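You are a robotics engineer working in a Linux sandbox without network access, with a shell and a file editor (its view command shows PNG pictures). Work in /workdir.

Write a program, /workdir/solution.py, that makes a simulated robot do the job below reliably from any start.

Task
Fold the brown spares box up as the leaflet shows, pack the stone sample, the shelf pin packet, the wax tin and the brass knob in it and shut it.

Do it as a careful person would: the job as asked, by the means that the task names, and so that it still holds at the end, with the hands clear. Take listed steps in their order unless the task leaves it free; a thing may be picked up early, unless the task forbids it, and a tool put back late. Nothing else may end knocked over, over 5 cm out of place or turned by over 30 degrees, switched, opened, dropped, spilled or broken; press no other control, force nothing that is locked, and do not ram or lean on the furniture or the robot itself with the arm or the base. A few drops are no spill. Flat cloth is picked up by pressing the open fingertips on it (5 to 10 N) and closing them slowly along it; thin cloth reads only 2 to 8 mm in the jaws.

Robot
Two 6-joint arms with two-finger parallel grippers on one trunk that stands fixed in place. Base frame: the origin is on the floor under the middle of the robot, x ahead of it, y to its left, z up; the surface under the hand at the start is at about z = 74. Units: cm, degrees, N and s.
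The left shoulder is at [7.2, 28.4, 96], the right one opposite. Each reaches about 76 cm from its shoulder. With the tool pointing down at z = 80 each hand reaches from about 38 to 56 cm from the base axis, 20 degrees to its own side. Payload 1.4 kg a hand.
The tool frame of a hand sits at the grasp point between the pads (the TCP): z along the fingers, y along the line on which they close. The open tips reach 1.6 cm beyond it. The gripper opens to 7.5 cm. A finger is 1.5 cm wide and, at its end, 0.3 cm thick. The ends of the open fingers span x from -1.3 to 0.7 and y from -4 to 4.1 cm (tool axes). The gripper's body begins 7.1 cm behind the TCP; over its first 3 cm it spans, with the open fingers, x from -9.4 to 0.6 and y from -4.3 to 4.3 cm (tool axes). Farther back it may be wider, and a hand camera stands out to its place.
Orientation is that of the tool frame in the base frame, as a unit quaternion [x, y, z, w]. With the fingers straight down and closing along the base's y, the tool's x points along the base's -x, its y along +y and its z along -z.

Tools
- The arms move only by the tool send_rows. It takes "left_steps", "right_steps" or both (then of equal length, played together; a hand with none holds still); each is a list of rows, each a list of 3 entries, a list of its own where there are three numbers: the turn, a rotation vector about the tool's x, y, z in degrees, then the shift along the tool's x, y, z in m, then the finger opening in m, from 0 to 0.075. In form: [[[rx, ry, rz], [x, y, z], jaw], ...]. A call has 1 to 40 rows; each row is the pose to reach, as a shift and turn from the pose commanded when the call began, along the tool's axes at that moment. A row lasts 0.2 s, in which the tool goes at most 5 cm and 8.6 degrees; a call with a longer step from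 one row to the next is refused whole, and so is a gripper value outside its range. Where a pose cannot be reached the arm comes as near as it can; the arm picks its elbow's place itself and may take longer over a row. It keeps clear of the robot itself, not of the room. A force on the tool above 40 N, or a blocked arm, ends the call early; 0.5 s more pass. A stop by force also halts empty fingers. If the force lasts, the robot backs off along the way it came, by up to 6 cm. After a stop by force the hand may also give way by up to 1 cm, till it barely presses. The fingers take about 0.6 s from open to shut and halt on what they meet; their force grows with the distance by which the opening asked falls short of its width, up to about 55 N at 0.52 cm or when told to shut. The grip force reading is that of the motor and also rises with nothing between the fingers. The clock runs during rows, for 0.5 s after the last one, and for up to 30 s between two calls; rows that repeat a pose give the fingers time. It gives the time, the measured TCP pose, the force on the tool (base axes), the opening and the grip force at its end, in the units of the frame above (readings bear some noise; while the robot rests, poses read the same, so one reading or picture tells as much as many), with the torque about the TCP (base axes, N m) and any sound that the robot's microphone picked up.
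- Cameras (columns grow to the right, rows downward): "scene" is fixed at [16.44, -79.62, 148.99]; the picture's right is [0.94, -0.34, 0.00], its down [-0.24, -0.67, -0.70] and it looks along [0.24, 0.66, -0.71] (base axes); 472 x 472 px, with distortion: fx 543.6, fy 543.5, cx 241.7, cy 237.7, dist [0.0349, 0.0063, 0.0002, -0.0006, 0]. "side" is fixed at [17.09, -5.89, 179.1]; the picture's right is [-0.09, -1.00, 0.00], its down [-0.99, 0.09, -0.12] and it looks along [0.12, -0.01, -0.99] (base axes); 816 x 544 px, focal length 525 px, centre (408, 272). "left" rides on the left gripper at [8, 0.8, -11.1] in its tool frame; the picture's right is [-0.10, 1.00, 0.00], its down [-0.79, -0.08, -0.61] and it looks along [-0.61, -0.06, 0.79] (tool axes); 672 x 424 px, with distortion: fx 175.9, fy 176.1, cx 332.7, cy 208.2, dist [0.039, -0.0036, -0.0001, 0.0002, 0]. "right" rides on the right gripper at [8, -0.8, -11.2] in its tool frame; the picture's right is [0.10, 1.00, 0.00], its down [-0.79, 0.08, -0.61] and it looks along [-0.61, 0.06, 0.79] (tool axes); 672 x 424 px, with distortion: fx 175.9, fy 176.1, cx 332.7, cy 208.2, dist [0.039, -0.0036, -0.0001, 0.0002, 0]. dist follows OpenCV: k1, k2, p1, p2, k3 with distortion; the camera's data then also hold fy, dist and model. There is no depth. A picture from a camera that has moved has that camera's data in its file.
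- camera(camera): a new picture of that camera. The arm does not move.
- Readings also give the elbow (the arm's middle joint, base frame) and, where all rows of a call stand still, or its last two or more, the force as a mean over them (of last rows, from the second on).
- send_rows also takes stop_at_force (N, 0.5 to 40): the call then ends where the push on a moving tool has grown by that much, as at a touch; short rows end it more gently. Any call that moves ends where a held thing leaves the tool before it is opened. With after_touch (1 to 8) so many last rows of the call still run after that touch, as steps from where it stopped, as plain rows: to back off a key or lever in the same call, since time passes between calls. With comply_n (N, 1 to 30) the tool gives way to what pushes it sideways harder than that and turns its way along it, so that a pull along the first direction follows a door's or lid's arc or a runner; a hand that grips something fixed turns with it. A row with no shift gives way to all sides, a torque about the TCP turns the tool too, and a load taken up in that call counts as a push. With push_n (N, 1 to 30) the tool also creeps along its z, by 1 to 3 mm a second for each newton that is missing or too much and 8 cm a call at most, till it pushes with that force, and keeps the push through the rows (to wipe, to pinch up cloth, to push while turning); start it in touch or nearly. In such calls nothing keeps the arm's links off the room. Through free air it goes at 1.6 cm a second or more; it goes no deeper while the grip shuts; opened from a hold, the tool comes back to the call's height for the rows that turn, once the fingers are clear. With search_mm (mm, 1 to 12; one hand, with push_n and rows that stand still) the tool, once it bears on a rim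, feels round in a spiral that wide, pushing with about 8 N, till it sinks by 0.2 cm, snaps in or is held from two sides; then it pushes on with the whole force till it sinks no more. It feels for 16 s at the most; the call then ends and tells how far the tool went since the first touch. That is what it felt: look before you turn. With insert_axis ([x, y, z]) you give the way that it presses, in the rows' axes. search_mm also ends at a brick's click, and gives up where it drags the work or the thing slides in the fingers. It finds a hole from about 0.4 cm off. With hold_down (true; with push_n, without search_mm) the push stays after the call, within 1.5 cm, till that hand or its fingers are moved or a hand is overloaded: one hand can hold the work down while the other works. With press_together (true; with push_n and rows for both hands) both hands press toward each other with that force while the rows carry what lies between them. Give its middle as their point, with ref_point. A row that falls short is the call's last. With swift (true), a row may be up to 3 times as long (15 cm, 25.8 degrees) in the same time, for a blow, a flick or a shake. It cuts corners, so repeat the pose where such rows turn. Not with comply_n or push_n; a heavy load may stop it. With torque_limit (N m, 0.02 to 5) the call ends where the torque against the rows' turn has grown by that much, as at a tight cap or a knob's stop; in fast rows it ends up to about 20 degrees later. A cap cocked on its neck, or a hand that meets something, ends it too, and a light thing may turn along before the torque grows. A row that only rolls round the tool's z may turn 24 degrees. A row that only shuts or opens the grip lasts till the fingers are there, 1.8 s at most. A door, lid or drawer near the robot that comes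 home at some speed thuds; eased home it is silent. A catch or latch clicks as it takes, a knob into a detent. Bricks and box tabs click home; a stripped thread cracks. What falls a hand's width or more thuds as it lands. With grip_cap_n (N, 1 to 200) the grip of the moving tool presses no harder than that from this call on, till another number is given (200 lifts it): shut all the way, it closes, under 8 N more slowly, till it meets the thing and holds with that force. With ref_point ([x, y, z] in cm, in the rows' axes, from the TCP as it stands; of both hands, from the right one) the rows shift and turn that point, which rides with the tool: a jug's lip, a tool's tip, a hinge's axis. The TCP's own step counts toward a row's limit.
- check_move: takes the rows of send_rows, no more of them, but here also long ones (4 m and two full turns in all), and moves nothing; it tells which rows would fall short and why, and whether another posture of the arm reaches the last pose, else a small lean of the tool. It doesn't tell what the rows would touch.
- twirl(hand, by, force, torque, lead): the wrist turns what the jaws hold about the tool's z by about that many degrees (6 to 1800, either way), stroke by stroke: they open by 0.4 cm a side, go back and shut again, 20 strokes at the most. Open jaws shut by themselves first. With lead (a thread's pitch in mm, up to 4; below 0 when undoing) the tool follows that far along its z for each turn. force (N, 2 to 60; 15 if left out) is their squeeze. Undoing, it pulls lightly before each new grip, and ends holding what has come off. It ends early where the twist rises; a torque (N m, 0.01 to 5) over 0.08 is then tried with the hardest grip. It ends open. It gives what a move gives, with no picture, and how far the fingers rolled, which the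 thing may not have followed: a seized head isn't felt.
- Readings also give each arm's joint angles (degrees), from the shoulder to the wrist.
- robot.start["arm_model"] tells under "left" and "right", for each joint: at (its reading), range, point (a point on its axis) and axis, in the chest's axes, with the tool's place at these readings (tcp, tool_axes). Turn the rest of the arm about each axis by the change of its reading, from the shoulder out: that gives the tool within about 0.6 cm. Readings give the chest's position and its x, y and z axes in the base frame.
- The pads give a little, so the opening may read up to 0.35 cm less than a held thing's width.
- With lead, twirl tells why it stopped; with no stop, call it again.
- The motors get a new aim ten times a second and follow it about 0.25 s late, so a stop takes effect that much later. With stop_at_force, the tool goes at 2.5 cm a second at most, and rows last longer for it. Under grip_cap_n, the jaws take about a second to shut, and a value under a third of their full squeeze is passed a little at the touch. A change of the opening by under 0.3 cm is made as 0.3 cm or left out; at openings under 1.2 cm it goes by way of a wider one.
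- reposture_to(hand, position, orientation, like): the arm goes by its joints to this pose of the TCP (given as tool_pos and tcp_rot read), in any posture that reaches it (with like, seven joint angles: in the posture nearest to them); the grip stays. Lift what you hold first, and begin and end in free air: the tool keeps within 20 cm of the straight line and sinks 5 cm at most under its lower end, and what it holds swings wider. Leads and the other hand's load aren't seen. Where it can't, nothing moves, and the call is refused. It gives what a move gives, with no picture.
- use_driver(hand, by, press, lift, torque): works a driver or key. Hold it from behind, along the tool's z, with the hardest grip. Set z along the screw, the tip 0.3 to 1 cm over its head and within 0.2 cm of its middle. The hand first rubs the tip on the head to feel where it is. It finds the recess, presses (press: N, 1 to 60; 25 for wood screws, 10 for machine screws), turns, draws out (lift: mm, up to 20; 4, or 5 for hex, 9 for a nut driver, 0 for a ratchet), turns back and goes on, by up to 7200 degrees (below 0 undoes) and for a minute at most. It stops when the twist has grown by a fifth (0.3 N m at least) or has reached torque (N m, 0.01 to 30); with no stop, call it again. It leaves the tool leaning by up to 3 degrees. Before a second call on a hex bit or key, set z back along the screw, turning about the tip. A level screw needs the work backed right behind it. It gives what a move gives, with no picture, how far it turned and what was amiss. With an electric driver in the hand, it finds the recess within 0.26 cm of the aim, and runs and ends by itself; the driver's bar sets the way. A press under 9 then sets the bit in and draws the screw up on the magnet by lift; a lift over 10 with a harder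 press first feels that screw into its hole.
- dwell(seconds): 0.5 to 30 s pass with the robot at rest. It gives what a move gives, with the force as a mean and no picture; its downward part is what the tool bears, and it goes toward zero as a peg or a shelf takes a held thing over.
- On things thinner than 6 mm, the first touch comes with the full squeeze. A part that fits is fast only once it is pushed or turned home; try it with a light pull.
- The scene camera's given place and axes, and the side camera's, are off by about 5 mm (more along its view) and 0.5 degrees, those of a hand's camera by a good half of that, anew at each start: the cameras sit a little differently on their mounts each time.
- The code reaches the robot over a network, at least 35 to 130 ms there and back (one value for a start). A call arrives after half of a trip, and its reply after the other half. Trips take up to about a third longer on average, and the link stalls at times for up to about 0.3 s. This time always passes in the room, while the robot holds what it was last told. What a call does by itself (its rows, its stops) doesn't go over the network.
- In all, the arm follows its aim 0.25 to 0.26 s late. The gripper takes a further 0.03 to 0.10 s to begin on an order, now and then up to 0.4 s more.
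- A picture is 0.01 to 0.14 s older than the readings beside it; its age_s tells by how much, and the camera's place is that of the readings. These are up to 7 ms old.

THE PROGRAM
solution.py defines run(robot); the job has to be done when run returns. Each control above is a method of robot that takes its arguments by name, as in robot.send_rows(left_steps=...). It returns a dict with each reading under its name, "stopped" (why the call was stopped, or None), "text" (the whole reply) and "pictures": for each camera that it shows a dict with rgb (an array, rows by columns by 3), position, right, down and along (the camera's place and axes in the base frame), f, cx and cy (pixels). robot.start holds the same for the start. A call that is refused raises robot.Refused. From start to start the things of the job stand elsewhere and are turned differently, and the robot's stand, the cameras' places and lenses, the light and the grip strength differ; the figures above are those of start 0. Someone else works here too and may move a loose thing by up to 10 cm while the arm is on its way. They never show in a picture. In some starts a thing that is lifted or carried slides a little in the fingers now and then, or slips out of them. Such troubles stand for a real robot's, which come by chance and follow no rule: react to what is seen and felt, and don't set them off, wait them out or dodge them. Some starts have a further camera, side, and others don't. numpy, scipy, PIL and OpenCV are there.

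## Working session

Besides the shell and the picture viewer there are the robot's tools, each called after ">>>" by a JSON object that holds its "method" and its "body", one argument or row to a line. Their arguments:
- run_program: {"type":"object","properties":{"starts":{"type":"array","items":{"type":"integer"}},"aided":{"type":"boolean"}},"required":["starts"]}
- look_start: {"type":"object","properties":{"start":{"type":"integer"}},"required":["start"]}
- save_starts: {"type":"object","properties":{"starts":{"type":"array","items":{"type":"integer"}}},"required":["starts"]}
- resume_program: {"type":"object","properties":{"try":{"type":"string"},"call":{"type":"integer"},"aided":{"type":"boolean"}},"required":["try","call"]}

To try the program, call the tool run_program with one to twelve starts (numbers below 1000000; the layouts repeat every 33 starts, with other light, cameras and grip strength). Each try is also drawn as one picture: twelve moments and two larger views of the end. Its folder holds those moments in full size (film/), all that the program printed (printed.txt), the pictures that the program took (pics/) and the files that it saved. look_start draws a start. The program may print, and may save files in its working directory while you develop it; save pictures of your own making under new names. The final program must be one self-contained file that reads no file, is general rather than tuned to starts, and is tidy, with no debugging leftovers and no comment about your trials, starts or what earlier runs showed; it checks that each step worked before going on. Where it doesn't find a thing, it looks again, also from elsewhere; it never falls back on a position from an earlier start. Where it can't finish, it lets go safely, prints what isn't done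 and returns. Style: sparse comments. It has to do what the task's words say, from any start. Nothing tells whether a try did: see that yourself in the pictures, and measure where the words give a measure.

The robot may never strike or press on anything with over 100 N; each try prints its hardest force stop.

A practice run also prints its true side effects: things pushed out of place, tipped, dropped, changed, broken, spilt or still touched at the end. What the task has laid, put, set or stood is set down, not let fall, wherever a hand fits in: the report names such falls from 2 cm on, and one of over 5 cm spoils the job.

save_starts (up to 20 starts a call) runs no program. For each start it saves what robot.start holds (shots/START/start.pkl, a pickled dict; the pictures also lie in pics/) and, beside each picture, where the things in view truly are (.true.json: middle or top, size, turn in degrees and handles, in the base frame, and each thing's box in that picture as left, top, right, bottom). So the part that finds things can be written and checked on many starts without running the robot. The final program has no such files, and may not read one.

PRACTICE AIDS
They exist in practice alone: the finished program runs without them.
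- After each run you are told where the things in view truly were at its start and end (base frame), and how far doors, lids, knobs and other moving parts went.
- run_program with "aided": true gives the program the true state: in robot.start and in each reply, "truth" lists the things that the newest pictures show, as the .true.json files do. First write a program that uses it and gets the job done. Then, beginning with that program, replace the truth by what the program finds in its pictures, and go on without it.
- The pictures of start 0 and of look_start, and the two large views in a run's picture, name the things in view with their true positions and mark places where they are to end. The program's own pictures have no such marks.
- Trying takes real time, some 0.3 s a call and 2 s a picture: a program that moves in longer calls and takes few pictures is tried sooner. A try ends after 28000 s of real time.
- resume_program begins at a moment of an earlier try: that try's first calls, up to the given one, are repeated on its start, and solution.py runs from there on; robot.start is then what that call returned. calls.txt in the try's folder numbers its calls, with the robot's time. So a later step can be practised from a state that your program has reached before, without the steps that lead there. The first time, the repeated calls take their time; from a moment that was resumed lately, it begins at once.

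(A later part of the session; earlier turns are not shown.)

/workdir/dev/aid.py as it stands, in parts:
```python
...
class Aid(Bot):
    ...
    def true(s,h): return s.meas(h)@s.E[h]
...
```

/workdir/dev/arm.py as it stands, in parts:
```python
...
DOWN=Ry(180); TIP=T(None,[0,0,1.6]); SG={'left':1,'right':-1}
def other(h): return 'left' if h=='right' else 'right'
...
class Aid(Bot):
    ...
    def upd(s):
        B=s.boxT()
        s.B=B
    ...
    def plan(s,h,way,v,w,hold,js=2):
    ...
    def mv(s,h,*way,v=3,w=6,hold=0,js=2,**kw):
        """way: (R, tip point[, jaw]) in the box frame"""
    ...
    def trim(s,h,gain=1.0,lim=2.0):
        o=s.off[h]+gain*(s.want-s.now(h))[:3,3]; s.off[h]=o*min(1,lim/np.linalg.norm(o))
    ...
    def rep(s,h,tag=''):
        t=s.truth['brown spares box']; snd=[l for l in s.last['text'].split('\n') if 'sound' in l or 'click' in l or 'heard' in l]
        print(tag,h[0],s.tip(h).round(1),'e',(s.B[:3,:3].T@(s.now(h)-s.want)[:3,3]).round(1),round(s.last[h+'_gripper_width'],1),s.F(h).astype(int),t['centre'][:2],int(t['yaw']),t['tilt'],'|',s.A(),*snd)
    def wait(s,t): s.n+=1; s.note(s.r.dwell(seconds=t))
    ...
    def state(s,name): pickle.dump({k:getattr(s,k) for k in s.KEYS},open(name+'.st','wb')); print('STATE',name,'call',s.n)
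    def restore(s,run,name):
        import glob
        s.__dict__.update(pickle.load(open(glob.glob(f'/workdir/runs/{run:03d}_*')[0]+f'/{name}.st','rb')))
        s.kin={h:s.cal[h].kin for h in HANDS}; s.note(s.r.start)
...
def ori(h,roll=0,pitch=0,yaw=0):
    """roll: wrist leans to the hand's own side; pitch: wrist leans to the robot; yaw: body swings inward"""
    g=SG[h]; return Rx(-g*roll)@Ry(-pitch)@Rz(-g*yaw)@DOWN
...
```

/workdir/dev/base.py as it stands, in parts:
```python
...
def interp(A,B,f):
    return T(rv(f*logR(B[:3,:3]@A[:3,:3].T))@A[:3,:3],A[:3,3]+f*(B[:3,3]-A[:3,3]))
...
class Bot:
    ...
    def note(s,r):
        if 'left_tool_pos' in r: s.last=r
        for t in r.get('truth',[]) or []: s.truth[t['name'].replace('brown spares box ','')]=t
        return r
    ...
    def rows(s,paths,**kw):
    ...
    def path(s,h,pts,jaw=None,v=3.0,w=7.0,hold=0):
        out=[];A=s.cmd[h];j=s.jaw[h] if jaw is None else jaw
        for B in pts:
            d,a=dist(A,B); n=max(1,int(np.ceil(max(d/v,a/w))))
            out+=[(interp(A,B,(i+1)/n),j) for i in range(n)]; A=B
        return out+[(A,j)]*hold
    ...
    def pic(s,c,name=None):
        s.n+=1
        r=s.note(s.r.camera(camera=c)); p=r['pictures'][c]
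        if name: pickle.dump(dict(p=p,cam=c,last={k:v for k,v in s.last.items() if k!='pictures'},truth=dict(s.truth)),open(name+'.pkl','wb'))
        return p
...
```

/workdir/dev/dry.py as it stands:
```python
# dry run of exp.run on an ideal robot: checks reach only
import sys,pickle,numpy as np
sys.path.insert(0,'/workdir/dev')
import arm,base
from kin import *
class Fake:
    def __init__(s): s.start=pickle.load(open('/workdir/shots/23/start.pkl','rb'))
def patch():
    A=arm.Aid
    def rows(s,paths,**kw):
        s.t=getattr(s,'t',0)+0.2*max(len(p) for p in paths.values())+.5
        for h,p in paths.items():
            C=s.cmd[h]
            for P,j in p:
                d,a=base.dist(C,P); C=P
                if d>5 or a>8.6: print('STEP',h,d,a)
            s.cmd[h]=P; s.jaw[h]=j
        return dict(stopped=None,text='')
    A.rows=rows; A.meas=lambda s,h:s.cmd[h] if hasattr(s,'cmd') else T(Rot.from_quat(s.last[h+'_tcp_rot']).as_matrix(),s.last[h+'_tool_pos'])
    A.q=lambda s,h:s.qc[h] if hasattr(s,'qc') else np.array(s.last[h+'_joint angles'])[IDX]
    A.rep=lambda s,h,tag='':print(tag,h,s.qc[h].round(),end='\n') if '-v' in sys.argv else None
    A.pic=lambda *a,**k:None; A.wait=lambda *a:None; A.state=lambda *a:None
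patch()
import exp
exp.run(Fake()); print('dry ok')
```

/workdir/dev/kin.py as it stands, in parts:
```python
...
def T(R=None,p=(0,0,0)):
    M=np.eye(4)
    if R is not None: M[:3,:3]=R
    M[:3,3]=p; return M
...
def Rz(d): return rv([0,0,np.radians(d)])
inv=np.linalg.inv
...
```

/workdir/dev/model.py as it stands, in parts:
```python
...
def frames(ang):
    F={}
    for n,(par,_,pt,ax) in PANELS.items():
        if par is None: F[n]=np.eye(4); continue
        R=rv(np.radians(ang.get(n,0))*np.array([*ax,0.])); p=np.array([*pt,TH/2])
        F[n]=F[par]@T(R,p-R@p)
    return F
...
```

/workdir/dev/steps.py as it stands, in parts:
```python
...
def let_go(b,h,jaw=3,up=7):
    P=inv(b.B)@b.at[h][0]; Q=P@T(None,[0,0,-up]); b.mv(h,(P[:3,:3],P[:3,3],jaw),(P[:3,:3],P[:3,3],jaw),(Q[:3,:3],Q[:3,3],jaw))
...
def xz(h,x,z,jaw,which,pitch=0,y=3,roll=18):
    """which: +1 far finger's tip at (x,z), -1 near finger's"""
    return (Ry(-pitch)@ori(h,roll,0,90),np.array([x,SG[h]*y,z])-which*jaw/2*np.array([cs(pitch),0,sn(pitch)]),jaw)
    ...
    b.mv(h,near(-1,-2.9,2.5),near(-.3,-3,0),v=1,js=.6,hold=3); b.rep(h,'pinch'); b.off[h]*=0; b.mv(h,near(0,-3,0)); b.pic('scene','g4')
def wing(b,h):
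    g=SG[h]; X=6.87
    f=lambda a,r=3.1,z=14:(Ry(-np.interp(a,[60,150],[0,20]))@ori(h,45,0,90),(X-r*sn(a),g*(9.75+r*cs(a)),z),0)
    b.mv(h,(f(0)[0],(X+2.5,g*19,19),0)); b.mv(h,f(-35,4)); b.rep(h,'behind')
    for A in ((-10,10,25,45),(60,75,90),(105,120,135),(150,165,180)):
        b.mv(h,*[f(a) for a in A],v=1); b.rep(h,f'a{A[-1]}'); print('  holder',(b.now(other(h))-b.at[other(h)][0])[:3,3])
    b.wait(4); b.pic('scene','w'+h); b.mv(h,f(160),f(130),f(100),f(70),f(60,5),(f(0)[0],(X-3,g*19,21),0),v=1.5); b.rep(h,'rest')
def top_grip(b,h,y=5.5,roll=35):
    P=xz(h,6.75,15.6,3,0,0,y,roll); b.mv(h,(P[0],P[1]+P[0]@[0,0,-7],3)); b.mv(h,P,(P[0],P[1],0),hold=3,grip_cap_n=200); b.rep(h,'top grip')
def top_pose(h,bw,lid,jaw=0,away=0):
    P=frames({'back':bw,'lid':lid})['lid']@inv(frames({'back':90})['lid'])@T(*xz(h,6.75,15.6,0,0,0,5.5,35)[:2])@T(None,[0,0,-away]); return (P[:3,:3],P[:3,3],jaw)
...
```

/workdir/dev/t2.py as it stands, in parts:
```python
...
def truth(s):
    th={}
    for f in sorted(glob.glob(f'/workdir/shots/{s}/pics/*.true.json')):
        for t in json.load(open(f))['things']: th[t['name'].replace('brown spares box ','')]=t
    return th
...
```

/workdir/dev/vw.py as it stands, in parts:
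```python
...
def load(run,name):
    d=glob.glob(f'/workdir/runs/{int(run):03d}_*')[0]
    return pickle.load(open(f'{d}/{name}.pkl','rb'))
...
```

View /workdir/v/a.png

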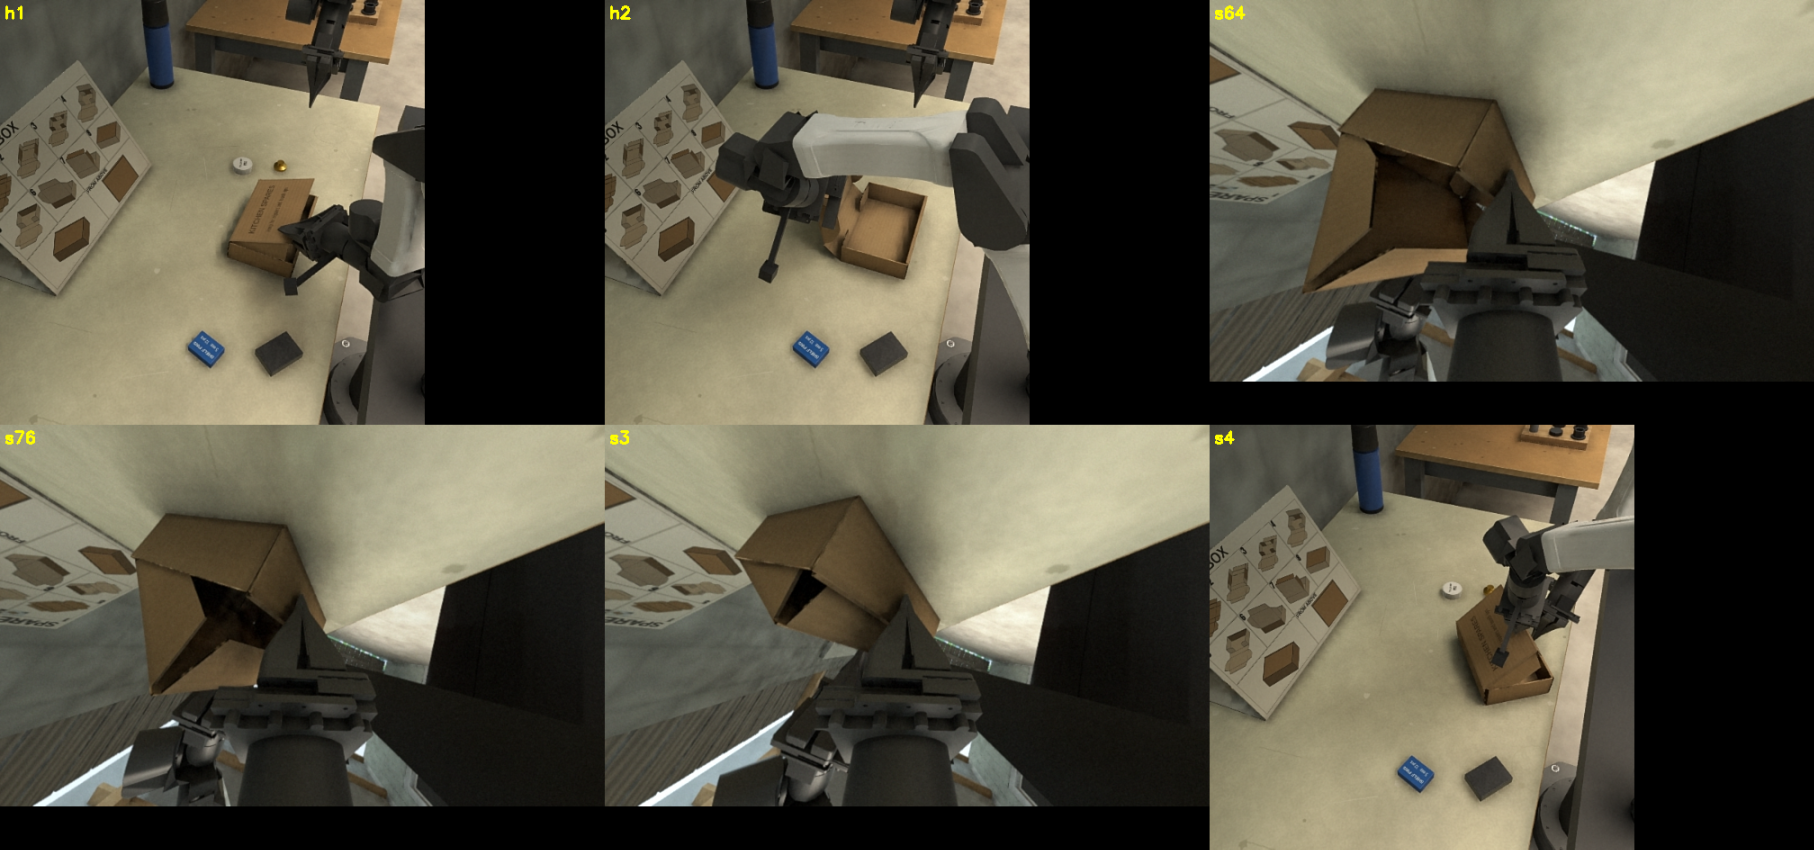

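```bash
cd /workdir; tail -12 runs/027_start23/calls.txt | cut -c1-250; grep -il "click\|sound" runs/*/calls.txt runs/*/printed.txt; python3 - <<'E'
import pickle
d=pickle.load(open('/workdir/runs/033_start23/s3.pkl','rb'))
print([k for k in d['last']]); print(d['last']['text'][:1500])
for k,v in d['truth'].items():
    if k in('lid flap','lid','inner wall','brown spares box','inside','wall top'): print(k,v)
E
```

```text
132 289.6 s send_rows
133 291.0 s send_rows
134 291.1 s camera
135 292.1 s send_rows
136 294.4 s send_rows
137 295.2 s send_rows
138 296.2 s send_rows
139 297.5 s send_rows
140 298.9 s send_rows
141 300.1 s send_rows
142 300.1 s camera
143 302.1 s send_rows
['stopped', 'text', 't', 'left_tool_pos', 'left_tcp_rot', 'left_force', 'left_wrist_torque', 'left_gripper_width', 'left_grip_force', 'left_joint angles', 'left_elbow', 'right_tool_pos', 'right_tcp_rot', 'right_force', 'right_wrist_torque', 'right_gripper_width', 'right_grip_force', 'right_joint angles', 'right_elbow', "left joints allow a turn about the tool's z of", 'chest position', 'chest axes', 'truth']
t: 439.8
left_tool_pos: [33.06, 3.36, 82.44]
left_tcp_rot: [0.698, 0.676, -0.176, 0.158]
left_force: [-2.5, 1.7, 1.7]
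left_wrist_torque: [0.02, 0.02, -0.04]
left_gripper_width: 0.0
left_grip_force: 39.9
left_joint angles: [39.8, 23.6, 0.0, 113.6, 26.0, 68.1, -48.7]
left_elbow: [15.71, 22.0, 120.19]
right_tool_pos: [28.56, -6.12, 79.06]
right_tcp_rot: [0.684, -0.613, -0.109, -0.381]
right_force: [-0.8, -0.1, 0.4]
right_wrist_torque: [0.01, -0.03, -0.04]
right_gripper_width: 0.0
right_grip_force: 27.3
right_joint angles: [45.1, 13.4, 0.0, 157.7, -36.1, 76.3, -45.5]
right_elbow: [11.71, -24.28, 121.7]
left joints allow a turn about the tool's z of: [70.0, -170.0]
chest position: [0.01, -0.01, 95.98]
chest axes: [[1.0, 0.0, 0.0], [0.0, 1.0, 0.0], [0.0, 0.0, 1.0]]
brown spares box {'name': 'brown spares box', 'centre': [34.6, -0.7, 74.1], 'size': [20.2, 13.9, 0.2], 'yaw': -59.0, 'tilt': 0, 'foot_top_z': [74.0, 74.2]}
inside {'name': 'brown spares box inside', 'top': [34.7, -0.6, 74.2], 'size': [17.6, 10.6], 'yaw': -59.0}
wall top {'name': 'brown spares box wall top', 'centre': [28.8, -4.2, 79.4], 'moves': 'turns', 'axis': [-0.52, 0.85, 0.0], 'pivot': [28.6, -4.3, 79.3], 'now': 73.6, 'shut_open': [90.0, 0.0]}
inner wall {'name': 'brown spares box inner wall', 'centre': [29.1, -4.1, 76.9], 'handles': [[29.1, -4.0, 75.1]], 'moves': 'turns', 'axis': [-0.52, 0.85, 0.0], 'pivot': [29.0, -4.1, 79.4], 'now': 105.2, 'shut_open': [90.0, 0.0]}
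lid {'name': 'brown spares box lid', 'centre': [35.0, -0.4, 80.9], 'moves': 'turns', 'axis': [0.52, -0.85, 0.0], 'pivot': [40.5, 2.9, 79.3], 'now': 75.6, 'shut_open': [90.0, 0.0]}
lid flap {'name': 'brown spares box lid flap', 'centre': [29.6, -3.8, 80.3], 'handles': [[29.5, -3.8, 78.8]], 'moves': 'turns', 'axis': [0.52, -0.85, 0.0], 'pivot': [29.6, -3.8, 82.5], 'now': 103.2, 'shut_open': [90.0, 0.0]}
```

```bash
cd /workdir; cut -c1-190 runs/027_start23/printed.txt; python3 - <<'E'
import pickle,numpy as np,sys
sys.path.insert(0,'dev')
from kin import *
import json,glob
for s in (23,5,11):
  for f in glob.glob(f'shots/{s}/pics/*.true.json')[:1]:
    print(open(f).read()[:2500])
  break
E
```

```text
held r [  0.1 -10.1   2.4] e [-0.   0.2  0.4] 0.1 [ 3 -1 12] [40.4, 2.9] -91 0 | LS:80 LFE:82 LBE:83 FW:23 WT:86 RS:88 RFE:82 RBE:83
behind l [-10.1   3.3   1.2] e [-0.2  0.3 -0.1] 7.4 [-1 -1  1] [40.4, 2.9] -91 0 | LS:80 LFE:82 FW:23 WT:86 RS:87 RFE:82
NEAR left [-6.47  3.    3.09] 2.5
NEAR left [-5.84  3.    3.48] 2.5
NEAR left [-5.16  3.    3.78] 2.4
NEAR left [-4.45  3.    3.98] 2.5
NEAR left [-3.72  3.    4.09] 2.4
raised l [-4.8  3.1  4.1] e [-1.   0.1 -0. ] 7.5 [-6  2  1] [40.5, 2.9] -91 0 | LS:79 LFE:90 FW:71 WT:82 RS:87 RFE:88
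j7.4 p35 l [-4.8  3.4  5.6] e [-0.5  0.4 -0.9] 7.5 [ 0 -1 -2] [40.5, 2.9] -91 0 | LS:79 LFE:92 FW:73 WT:80 RS:87 RFE:88
[]
j7.4 p35 l [-3.8  3.1  6.7] e [0.5 0.1 0.2] 7.5 [-2  2 -2] [40.5, 2.9] -91 4 | LS:80 LFE:109 FW:87 WT:75 RS:91 RFE:90
[]
j4.6 p35 l [-5.3  2.8  5.7] e [ 0.4 -0.   0.2] 4.6 [-1  1  0] [40.7, 3.0] -92 1 | LS:83 LFE:100 FW:86 WT:76 RS:88 RFE:89
[]
j4.4 p18 l [-4.7  2.7  5.2] e [ 0.6 -0.3  0.5] 4.3 [-3  2  1] [40.8, 3.0] -92 1 | LS:89 LFE:104 FW:90 WT:86 IW:3 RS:89 RFE:90
[]
NEAR left [-5.08  2.77  3.74] 2.5
j4.2 p4 l [-4.8  2.7  4. ] e [ 0.3 -0.3  0.2] 4.3 [-2  2  2] [40.8, 3.0] -92 1 | LS:90 LFE:92 FW:90 WT:98 IW:13 RS:90 RFE:90
[]
j3.5 p0 l [-5.2  2.8  2.9] e [ 0.2 -0.2  0.1] 3.5 [-1 -1  3] [40.8, 3.0] -92 1 | LS:90 LFE:91 FW:90 WT:102 IW:30 RS:90 RFE:90
[]
j2.7 p0 l [-5.7  2.7  2.2] e [ 0.  -0.3 -0. ] 2.8 [1 0 4] [40.8, 3.0] -92 1 | LS:90 LFE:90 FW:90 WT:103 IW:45 RS:90 RFE:90
[]
STOP stopped in row 3 (left hand): the held thing left the tool; the commanded pose is now the measured one
j1.6 p0 l [-6.2  2.8  1.8] e [ 0.  -0.2 -0. ] 1.6 [ 3 -1  0] [40.8, 3.0] -92 1 | LS:89 LFE:90 FW:89 WT:92 IW:73 RS:89 RFE:90
[]
j0.8 p0 l [-6.4  2.9  1.6] e [ 0.2 -0.1 -0. ] 1.1 [ 2 -1  3] [40.7, 3.0] -92 0 | LS:89 LFE:90 FW:89 WT:79 IW:93 RS:88 RFE:90
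[]
pinch l [-6.6  2.9  1.6] e [ 0.1 -0.1 -0. ] 0.6 [ 2 -3  2] [40.7, 3.0] -92 0 | LS:89 LFE:90 FW:90 WT:74 IW:106 RS:88 RFE:90
[]
STATE pinched call 139
open l [-6.9  2.9  1.6] e [-0.2 -0.1  0. ] 3.0 [-2  2  1] [40.7, 3.0] -92 1 | LS:89 LFE:90 FW:90 WT:74 IW:105 RS:88 RFE:90
free l [-6.6  2.8  9. ] e [ 0.1 -0.2 -0. ] 3.0 [ 0  0 -2] [40.7, 3.0] -92 1 | LS:89 LFE:90 FW:90 WT:74 IW:105 RS:88 RFE:90
end r [  0.1 -10.3   9.5] e [0.1 0.3 0.5] 4.0 [ 0  1 -1] [40.7, 3.0] -92 0 | LS:89 LFE:90 FW:90 WT:74 IW:105 RS:88 RFE:90
STATE rolled call 143
{"time_s": 0.0, "things": [{"name": "brown spares box", "centre": [39.1, 3.3, 74.1], "size": [20.2, 13.9, 0.2], "yaw": -87.0, "tilt": 0, "foot_top_z": [74.0, 74.2], "box": [320, 255, 440, 354]}, {"name": "stone sample", "centre": [30.2, 27.3, 74.9], "size": [5.0, 7.0, 1.8], "yaw": 141.0, "tilt": 0, "foot_top_z": [74.0, 75.8], "box": [228, 280, 270, 320]}, {"name": "brown spares box inside", "top": [39.2, 3.3, 74.2], "size": [17.6, 10.6], "yaw": -87.0}, {"name": "shelf pin packet", "centre": [42.7, 30.9, 74.9], "size": [5.4, 4.0, 1.8], "yaw": -20.0, "tilt": 0, "foot_top_z": [74.0, 75.8]}, {"name": "wax tin", "centre": [51.6, -18.9, 74.9], "size": [5.0, 5.0, 1.9], "yaw": -76.0, "tilt": 0, "foot_top_z": [74.0, 75.9], "box": [496, 270, 522, 296]}, {"name": "brass knob", "centre": [42.5, -22.5, 75.0], "size": [3.4, 3.4, 2.0], "yaw": 91.0, "tilt": 0, "foot_top_z": [74.0, 76.0], "box": [502, 325, 520, 343]}, {"name": "brown spares box left side", "centre": [38.5, 16.0, 74.1], "moves": "turns", "axis": [1.0, 0.04, 0.0], "pivot": [38.7, 13.4, 74.1], "now": 0.0, "shut_open": [90.0, 0.0], "box": [295, 255, 343, 320]}, {"name": "brown spares box left front ear", "centre": [28.9, 15.5, 74.1], "handles": [[26.7, 14.4, 74.1]], "moves": "turns", "axis":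 [-0.04, 1.0, 0.0], "pivot": [31.8, 15.7, 74.1], "now": -0.0, "shut_open": [90.0, 0.0], "box": [289, 312, 319, 349]}, {"name": "brown spares box left back ear", "centre": [48.0, 16.4, 74.1], "handles": [[50.2, 15.4, 74.1]], "moves": "turns", "axis": [0.04, -1.0, 0.0], "pivot": [45.3, 16.3, 74.1], "now": 0.0, "shut_open": [90.0, 0.0], "box": [332, 223, 351, 255]}, {"name": "brown spares box front wall", "centre": [29.5, 2.9, 74.1], "moves": "turns", "axis": [-0.04, 1.0, 0.0], "pivot": [32.2, 3.0, 74.1], "now": -0.0, "shut_open": [90.0, 0.0], "box": [310, 321, 418, 380]}, {"name": "brown spares box wall top", "centre": [26.7, 2.7, 74.1], "moves": "turns", "axis": [-0.04, 1.0, 0.0], "pivot": [27.0, 2.8, 74.1], "now": -0.0, "shut_open": [90.0, 0.0], "box": [311, 347, 409, 381]}, {"name": "brown spares box back wall", "centre": [48.7, 3.7, 74.1], "moves": "turns", "axis": [0.04, -1.0, 0.0], "pivot": [46.1, 3.6, 74.1], "now": -0.0, "shut_open": [90.0, 0.0], "box": [343, 230, 448, 286]}, {"name": "brown spares box inner wall", "centre": [23.9, 2.6, 74.1], "handles": [[22.1, 2.5, 74.1]], "moves": "turns", "axis": [-0.04, 1.0, 0.0], "pivot": [26.5, 2.7, 74.1], "now": -0.0, "shut_open": [90.0, 0.0], "box": [304, 349, 408, 407]}, {"na
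```

```bash
cd /workdir/dev; python3 - <<'E'
s=open('base.py').read()
s=s.replace("        for t in r.get('truth'","        for l in r.get('text','').split('\\n'):\n            if l and not l.startswith(('left','right','chest','t:','stopped')) and r is not s.r.start: print('>>',l[:150])\n        for t in r.get('truth'")
open('base.py','w').write(s)
s=open('steps.py').read()
s=s.replace("b.mv(h,(P[0],P[1]+P[0]@[0,0,-7],3)); b.mv(h,P,","b.mv(h,(P[0],P[1]+[0,SG[h]*11,8],3),(P[0],P[1]+P[0]@[0,0,-7],3)); b.mv(h,P,")
s=s.replace("def wing(b,h):","def wing(b,h,top=180):").replace("(150,165,180)):","(150,165,top)):")
open('steps.py','w').write(s)
E
cat >> steps.py <<'E'
def wall_grip(b,o,y=6):
    f=lambda z,j:xz(o,-6.65,z,j,0,0,y,35)
    b.mv(o,(f(0,0)[0],(-6.65,SG[o]*17,13),5),f(9,5)); b.mv(o,f(2.8,5),f(2.8,0),hold=3,v=2,grip_cap_n=30); b.rep(o,'wall')
def flap_pose(h,bw,lid,fl,jaw=0,away=0,y=3.5,roll=22):
    P=frames({'back':bw,'lid':lid,'flap':fl})['flap']@inv(frames({'back':90})['flap'])@T(*xz(h,6.87,19.6,0,0,0,y,roll)[:2])@T(None,[0,0,-away]); return (P[:3,:3],P[:3,3],jaw)
def hinge2(b,h,top=66,fold=120):
    o=other(h); b.B=T(None,[39,0,74]); b.mv(h,top_pose(h,85,5),v=1.5); b.rep(h,'out')
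    b.mv(h,*[top_pose(h,90,a) for a in np.linspace(10,top,10)]); b.wait(3); b.rep(h,'hinge')
    b.mv(h,*[top_pose(h,90-30*k,top-(top-40)*k) for k in np.linspace(.1,.6,6)]); b.B=T(None,[36,0,74])
    b.mv(h,*[top_pose(h,90-30*k,top-(top-40)*k) for k in np.linspace(.7,1,4)],v=1.5,hold=1); b.rep(h,'back'); wall_grip(b,o)
    b.mv(h,top_pose(h,60,40,1.2),flap_pose(h,60,40,0,1.2),flap_pose(h,60,40,0),hold=3,v=2); b.rep(h,'flap'); 
    f=lambda k,**kw:flap_pose(h,60-25*k,40-22*k,fold*k,**kw)
    for K in ((.1,.2,.3,.4,.5),(.6,.7,.8,.9,1)): b.mv(h,*[f(k) for k in K]); b.rep(h,f'k{K[-1]}')
    b.wait(3); b.pic('scene','h1'); b.mv(h,*[flap_pose(h,35+9*k,18+14*k,fold*(1-.42*k)) for k in (.25,.5,.75,1)]); b.rep(h,'back')
    b.mv(h,flap_pose(h,44,32,.58*fold,2.5),flap_pose(h,44,32,.58*fold,2.5,6)); let_go(b,o,3,8); b.upd(); b.rep(h,'free'); b.pic('scene','h2')
ITEMS={'stone sample':('left',0,90,(2.3,4.4),25,5),'wax tin':('right',0,90,(2.3,-4.8),15,5),'shelf pin packet':('left',0,0,(-2.9,3.8),8,5.4),'brass knob':('right',0,0,(-2.9,-3.8),15,3.4)}
def pack(b):
    for n,(h,_,yaw,xy,cap,w) in ITEMS.items():
        t=b.truth[n]; p=(inv(b.B)@[*t['centre'],1])[:3]; by=np.degrees(np.arctan2(b.B[1,0],b.B[0,0])); o=other(h)
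        a=(t['yaw']-by+90+SG[h]*40+90)%180-90-SG[h]*40 if 'tin' not in n and 'knob' not in n else 0
        R=Rz(a)@DOWN; b.mv(h,(R,(p[0],p[1],14),7.5)); b.mv(h,(R,(p[0],p[1],.45),7.5),hold=1); b.trim(h); b.mv(h,(R,(p[0],p[1],.45),7.5),(R,(p[0],p[1],.45),0),hold=4,grip_cap_n=cap); b.rep(h,n)
        b.off[h]*=0; Q=ori(h,0,0,yaw); b.mv(h,(R,(p[0],p[1],9),0),(Q,(xy[0]-1.5,xy[1],9),0),(Q,(*xy,4),0),hold=1); b.trim(h); b.mv(h,(Q,(*xy,.55),0),v=1.5,hold=1); b.rep(h,'down')
        b.mv(h,(Q,(*xy,.55),w+.9),hold=2); b.mv(h,(Q,(xy[0],xy[1],8),w+.9),(Q,(-4,SG[h]*20,14),w+.9)); b.off[h]*=0; print(n,(inv(b.B)@[*b.truth[n]['centre'],1])[:3])
def shut2(b,h):
    g=SG[h]; o=other(h)
    def f(bw,lid,s=10.5,gap=.45,y=2.5):
        p=(frames({'back':bw,'lid':lid})['lid']@[12.2+s,g*y,-gap,1])[:3]; return (ori(h,45,np.interp(bw+lid,[80,120],[8,-8]),90),p,0)
    t=lambda x,z:xz(o,x,z,0,0,32,1,50)
    b.mv(h,(f(0,0)[0],(14,g*20,17),0),f(40,30,10.5,2.5,16)); b.mv(h,f(40,30,10.5,2.5)); b.rep(h,'behind')
    for A in (((45,32),(55,35),(65,38)),((75,40),(85,42),(90,46)),((90,52),(90,58),(90,64))):
        b.mv(h,*[f(bw,l) for bw,l in A],v=1); b.rep(h,str(A[-1]))
    b.upd(); b.trim(h); b.mv(h,f(90,64),hold=1); b.rep(h,'hold')
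    b.mv(o,(t(0,0)[0],(-10,-g*12,14),0),t(-9.5,10.5)); b.pic(o,'s1')
    for x,z in ((-7,9.2),(-5.8,8.6),(-5.2,8.5)): b.mv(o,t(x,z),v=1); b.rep(o,f'tuck {x}'); b.trim(o,.7,1.2)
    b.pic(o,'s2')
    for l,x,z in ((70,-5.5,7.4),(76,-5.8,6.4)):
        b.rows({h:b.plan(h,[(T(None,b.off[h])@b.B@T(*f(90,l)[:2]),0)],.4,6,0),o:b.plan(o,[(T(None,b.off[o])@b.B@T(*t(x,z)[:2]),0)],.4,6,0)}); b.rep(o,f'l{l}')
    b.mv(h,f(90,79),hold=1); b.rep(h,'79'); b.off[o]*=0; b.mv(o,t(-9,7.5),(t(0,0)[0],(-9,-g*14,12),0)); b.pic(o,'s3')
    for l in (85,90,93): b.mv(h,f(90,l),v=1,hold=1); b.rep(h,f'{l}')
    b.off[h]*=0; b.mv(h,f(90,90,10.5,12)); b.wait(1); b.rep(h,'off'); b.wait(20); b.rep(h,'end'); b.pic(o,'s4')
E
cat > exp.py <<'E'
from steps import *
import sys
def run(robot):
    b=Aid(robot); b.restore(32,'upright'); b.hide=('LBE','RBE','LFE','RFE','LS','RS','FW','WT','IW')
    if 'dry' in sys.argv[0]: b.upd=lambda:0
    top_grip(b,'right'); b.off['left']*=0; let_go(b,'left',4,9); wing(b,'left')
    top_grip(b,'left'); let_go(b,'right',2,8); wing(b,'right'); b.state('wings')
    hinge2(b,'left'); b.state('lid'); b.mv('left',(ori('left'),(-4,20,16))); b.mv('right',(ori('right'),(-4,-20,16))); pack(b); b.upd(); b.state('packed'); shut2(b,'left'); b.state('shut')
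E
python3 dry.py -v | grep -v holder
```

```text
top grip right [ 29.  19.  99.  39.  61. -56.]
behind left [ 11.  28.  95.  50.  47. -77.]
a45 left [ 14.  18. 108.  43.  47. -73.]
a90 left [ 19.  12. 118.  30.  51. -67.]
a135 left [ 24.   9. 125.  15.  56. -64.]
a180 left [ 24.  12. 122.  12.  57. -65.]
rest left [  3.  14.  98.  70.  46. -88.]
top grip left [ 27.  26.  91.  50.  60. -61.]
behind right [ 12.  20. 105.  39.  48. -72.]
a45 right [ 16.  11. 117.  33.  48. -68.]
a90 right [ 21.   5. 125.  20.  52. -62.]
a135 right [ 26.   2. 132.   5.  58. -59.]
a180 right [ 27.   6. 129.   2.  60. -60.]
rest right [  3.   6. 106.  61.  46. -85.]
out left [ 24.  38.  72.  58.  59. -64.]
hinge left [ 48.  33. 160. -80. 100. -74.]
back left [ 27.  25.  96.  37.  64. -62.]
wall right [ 39.  16. 140.  -4.  65. -45.]
flap left [ 35.  29.  78.  56.  78. -57.]
k0.5 left [ 38.  20. 112.   1.  97. -66.]
k1 left [ 38.  48. 122. -69. 106. -87.]
back left [ 40.  21. 120. -15. 102. -70.]
free left [ 42.   7. 129. -11. 103. -69.]
stone sample left [  15.   17.  143.   23.   91. -116.]
down left [ 42.  52.  81.  51.  91. -50.]
stone sample [-5.8 27.3  0.9]
wax tin right [14. 62. 58. 55. 91. 14.]
down right [ 45.  47.  89.  40.  91. -45.]
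wax tin [ 15.6 -18.9   0.9]
shelf pin packet left [   6.   37.  108.   38.   91. -107.]
down left [39. 46. 92. 46. 91. 37.]
shelf pin packet [ 6.7 30.9  0.9]
brass knob right [12. 42. 99. 36. 91. 12.]
down right [42. 41. 99. 36. 91. 43.]
brass knob [  6.5 -22.5   1. ]
behind left [ 22.  47.  70.  39.  54. -57.]
(65, 38) left [ 25.  32.  86.  44.  50. -60.]
(90, 46) left [ 29.  25. 102.  40.  48. -61.]
(90, 64) left [ 30.  24. 111.  32.  48. -59.]
hold left [ 30.  23. 111.  31.  48. -58.]
tuck -7 right [ 54.   4. 160. -45.  81. -45.]
tuck -5.8 right [ 51.   8. 159. -47.  79. -47.]
tuck -5.2 right [ 50.   9. 159. -48.  78. -47.]
l70 right [ 51.  12. 160. -52.  79. -47.]
l76 right [ 51.  16. 160. -56.  79. -47.]
79 left [ 31.  25. 116.  24.  48. -57.]
PLATFORM right [-9.  -1.   7.5] 0.1
PLATFORM right [-9.  -3.6  8.4] 0.8
UNREACH right [ -9.  -11.4  11.1] [ 34.98 -31.21 174.   -20.31  65.71 -56.79] 0.4941682681503652
```

```bash
cd /workdir; ls dev; wc -l dev/*.py; cat dev/exp.py
```

```text
__pycache__
aid.py
arm.py
base.py
cam.py
dry.py
exp.py
exp_lid.py
flatfit.py
kin.py
map2.pkl
model.py
steps.py
t1.py
t10.py
t11.py
t2.py
t3.py
t4.py
t5.py
t6.py
t7.py
t8.py
t9.py
vw.py
   35 dev/aid.py
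  115 dev/arm.py
   70 dev/base.py
   28 dev/cam.py
   25 dev/dry.py
    8 dev/exp.py
   12 dev/exp_lid.py
   42 dev/flatfit.py
   45 dev/kin.py
   52 dev/model.py
  185 dev/steps.py
   24 dev/t1.py
    8 dev/t10.py
   16 dev/t11.py
   47 dev/t2.py
   19 dev/t3.py
   38 dev/t4.py
   10 dev/t5.py
   28 dev/t6.py
    9 dev/t7.py
   20 dev/t8.py
   11 dev/t9.py
   18 dev/vw.py
  865 total
from steps import *
import sys
def run(robot):
    b=Aid(robot); b.restore(32,'upright'); b.hide=('LBE','RBE','LFE','RFE','LS','RS','FW','WT','IW')
    if 'dry' in sys.argv[0]: b.upd=lambda:0
    top_grip(b,'right'); b.off['left']*=0; let_go(b,'left',4,9); wing(b,'left')
    top_grip(b,'left'); let_go(b,'right',2,8); wing(b,'right'); b.state('wings')
    hinge2(b,'left'); b.state('lid'); b.mv('left',(ori('left'),(-4,20,16))); b.mv('right',(ori('right'),(-4,-20,16))); pack(b); b.upd(); b.state('packed'); shut2(b,'left'); b.state('shut')
```

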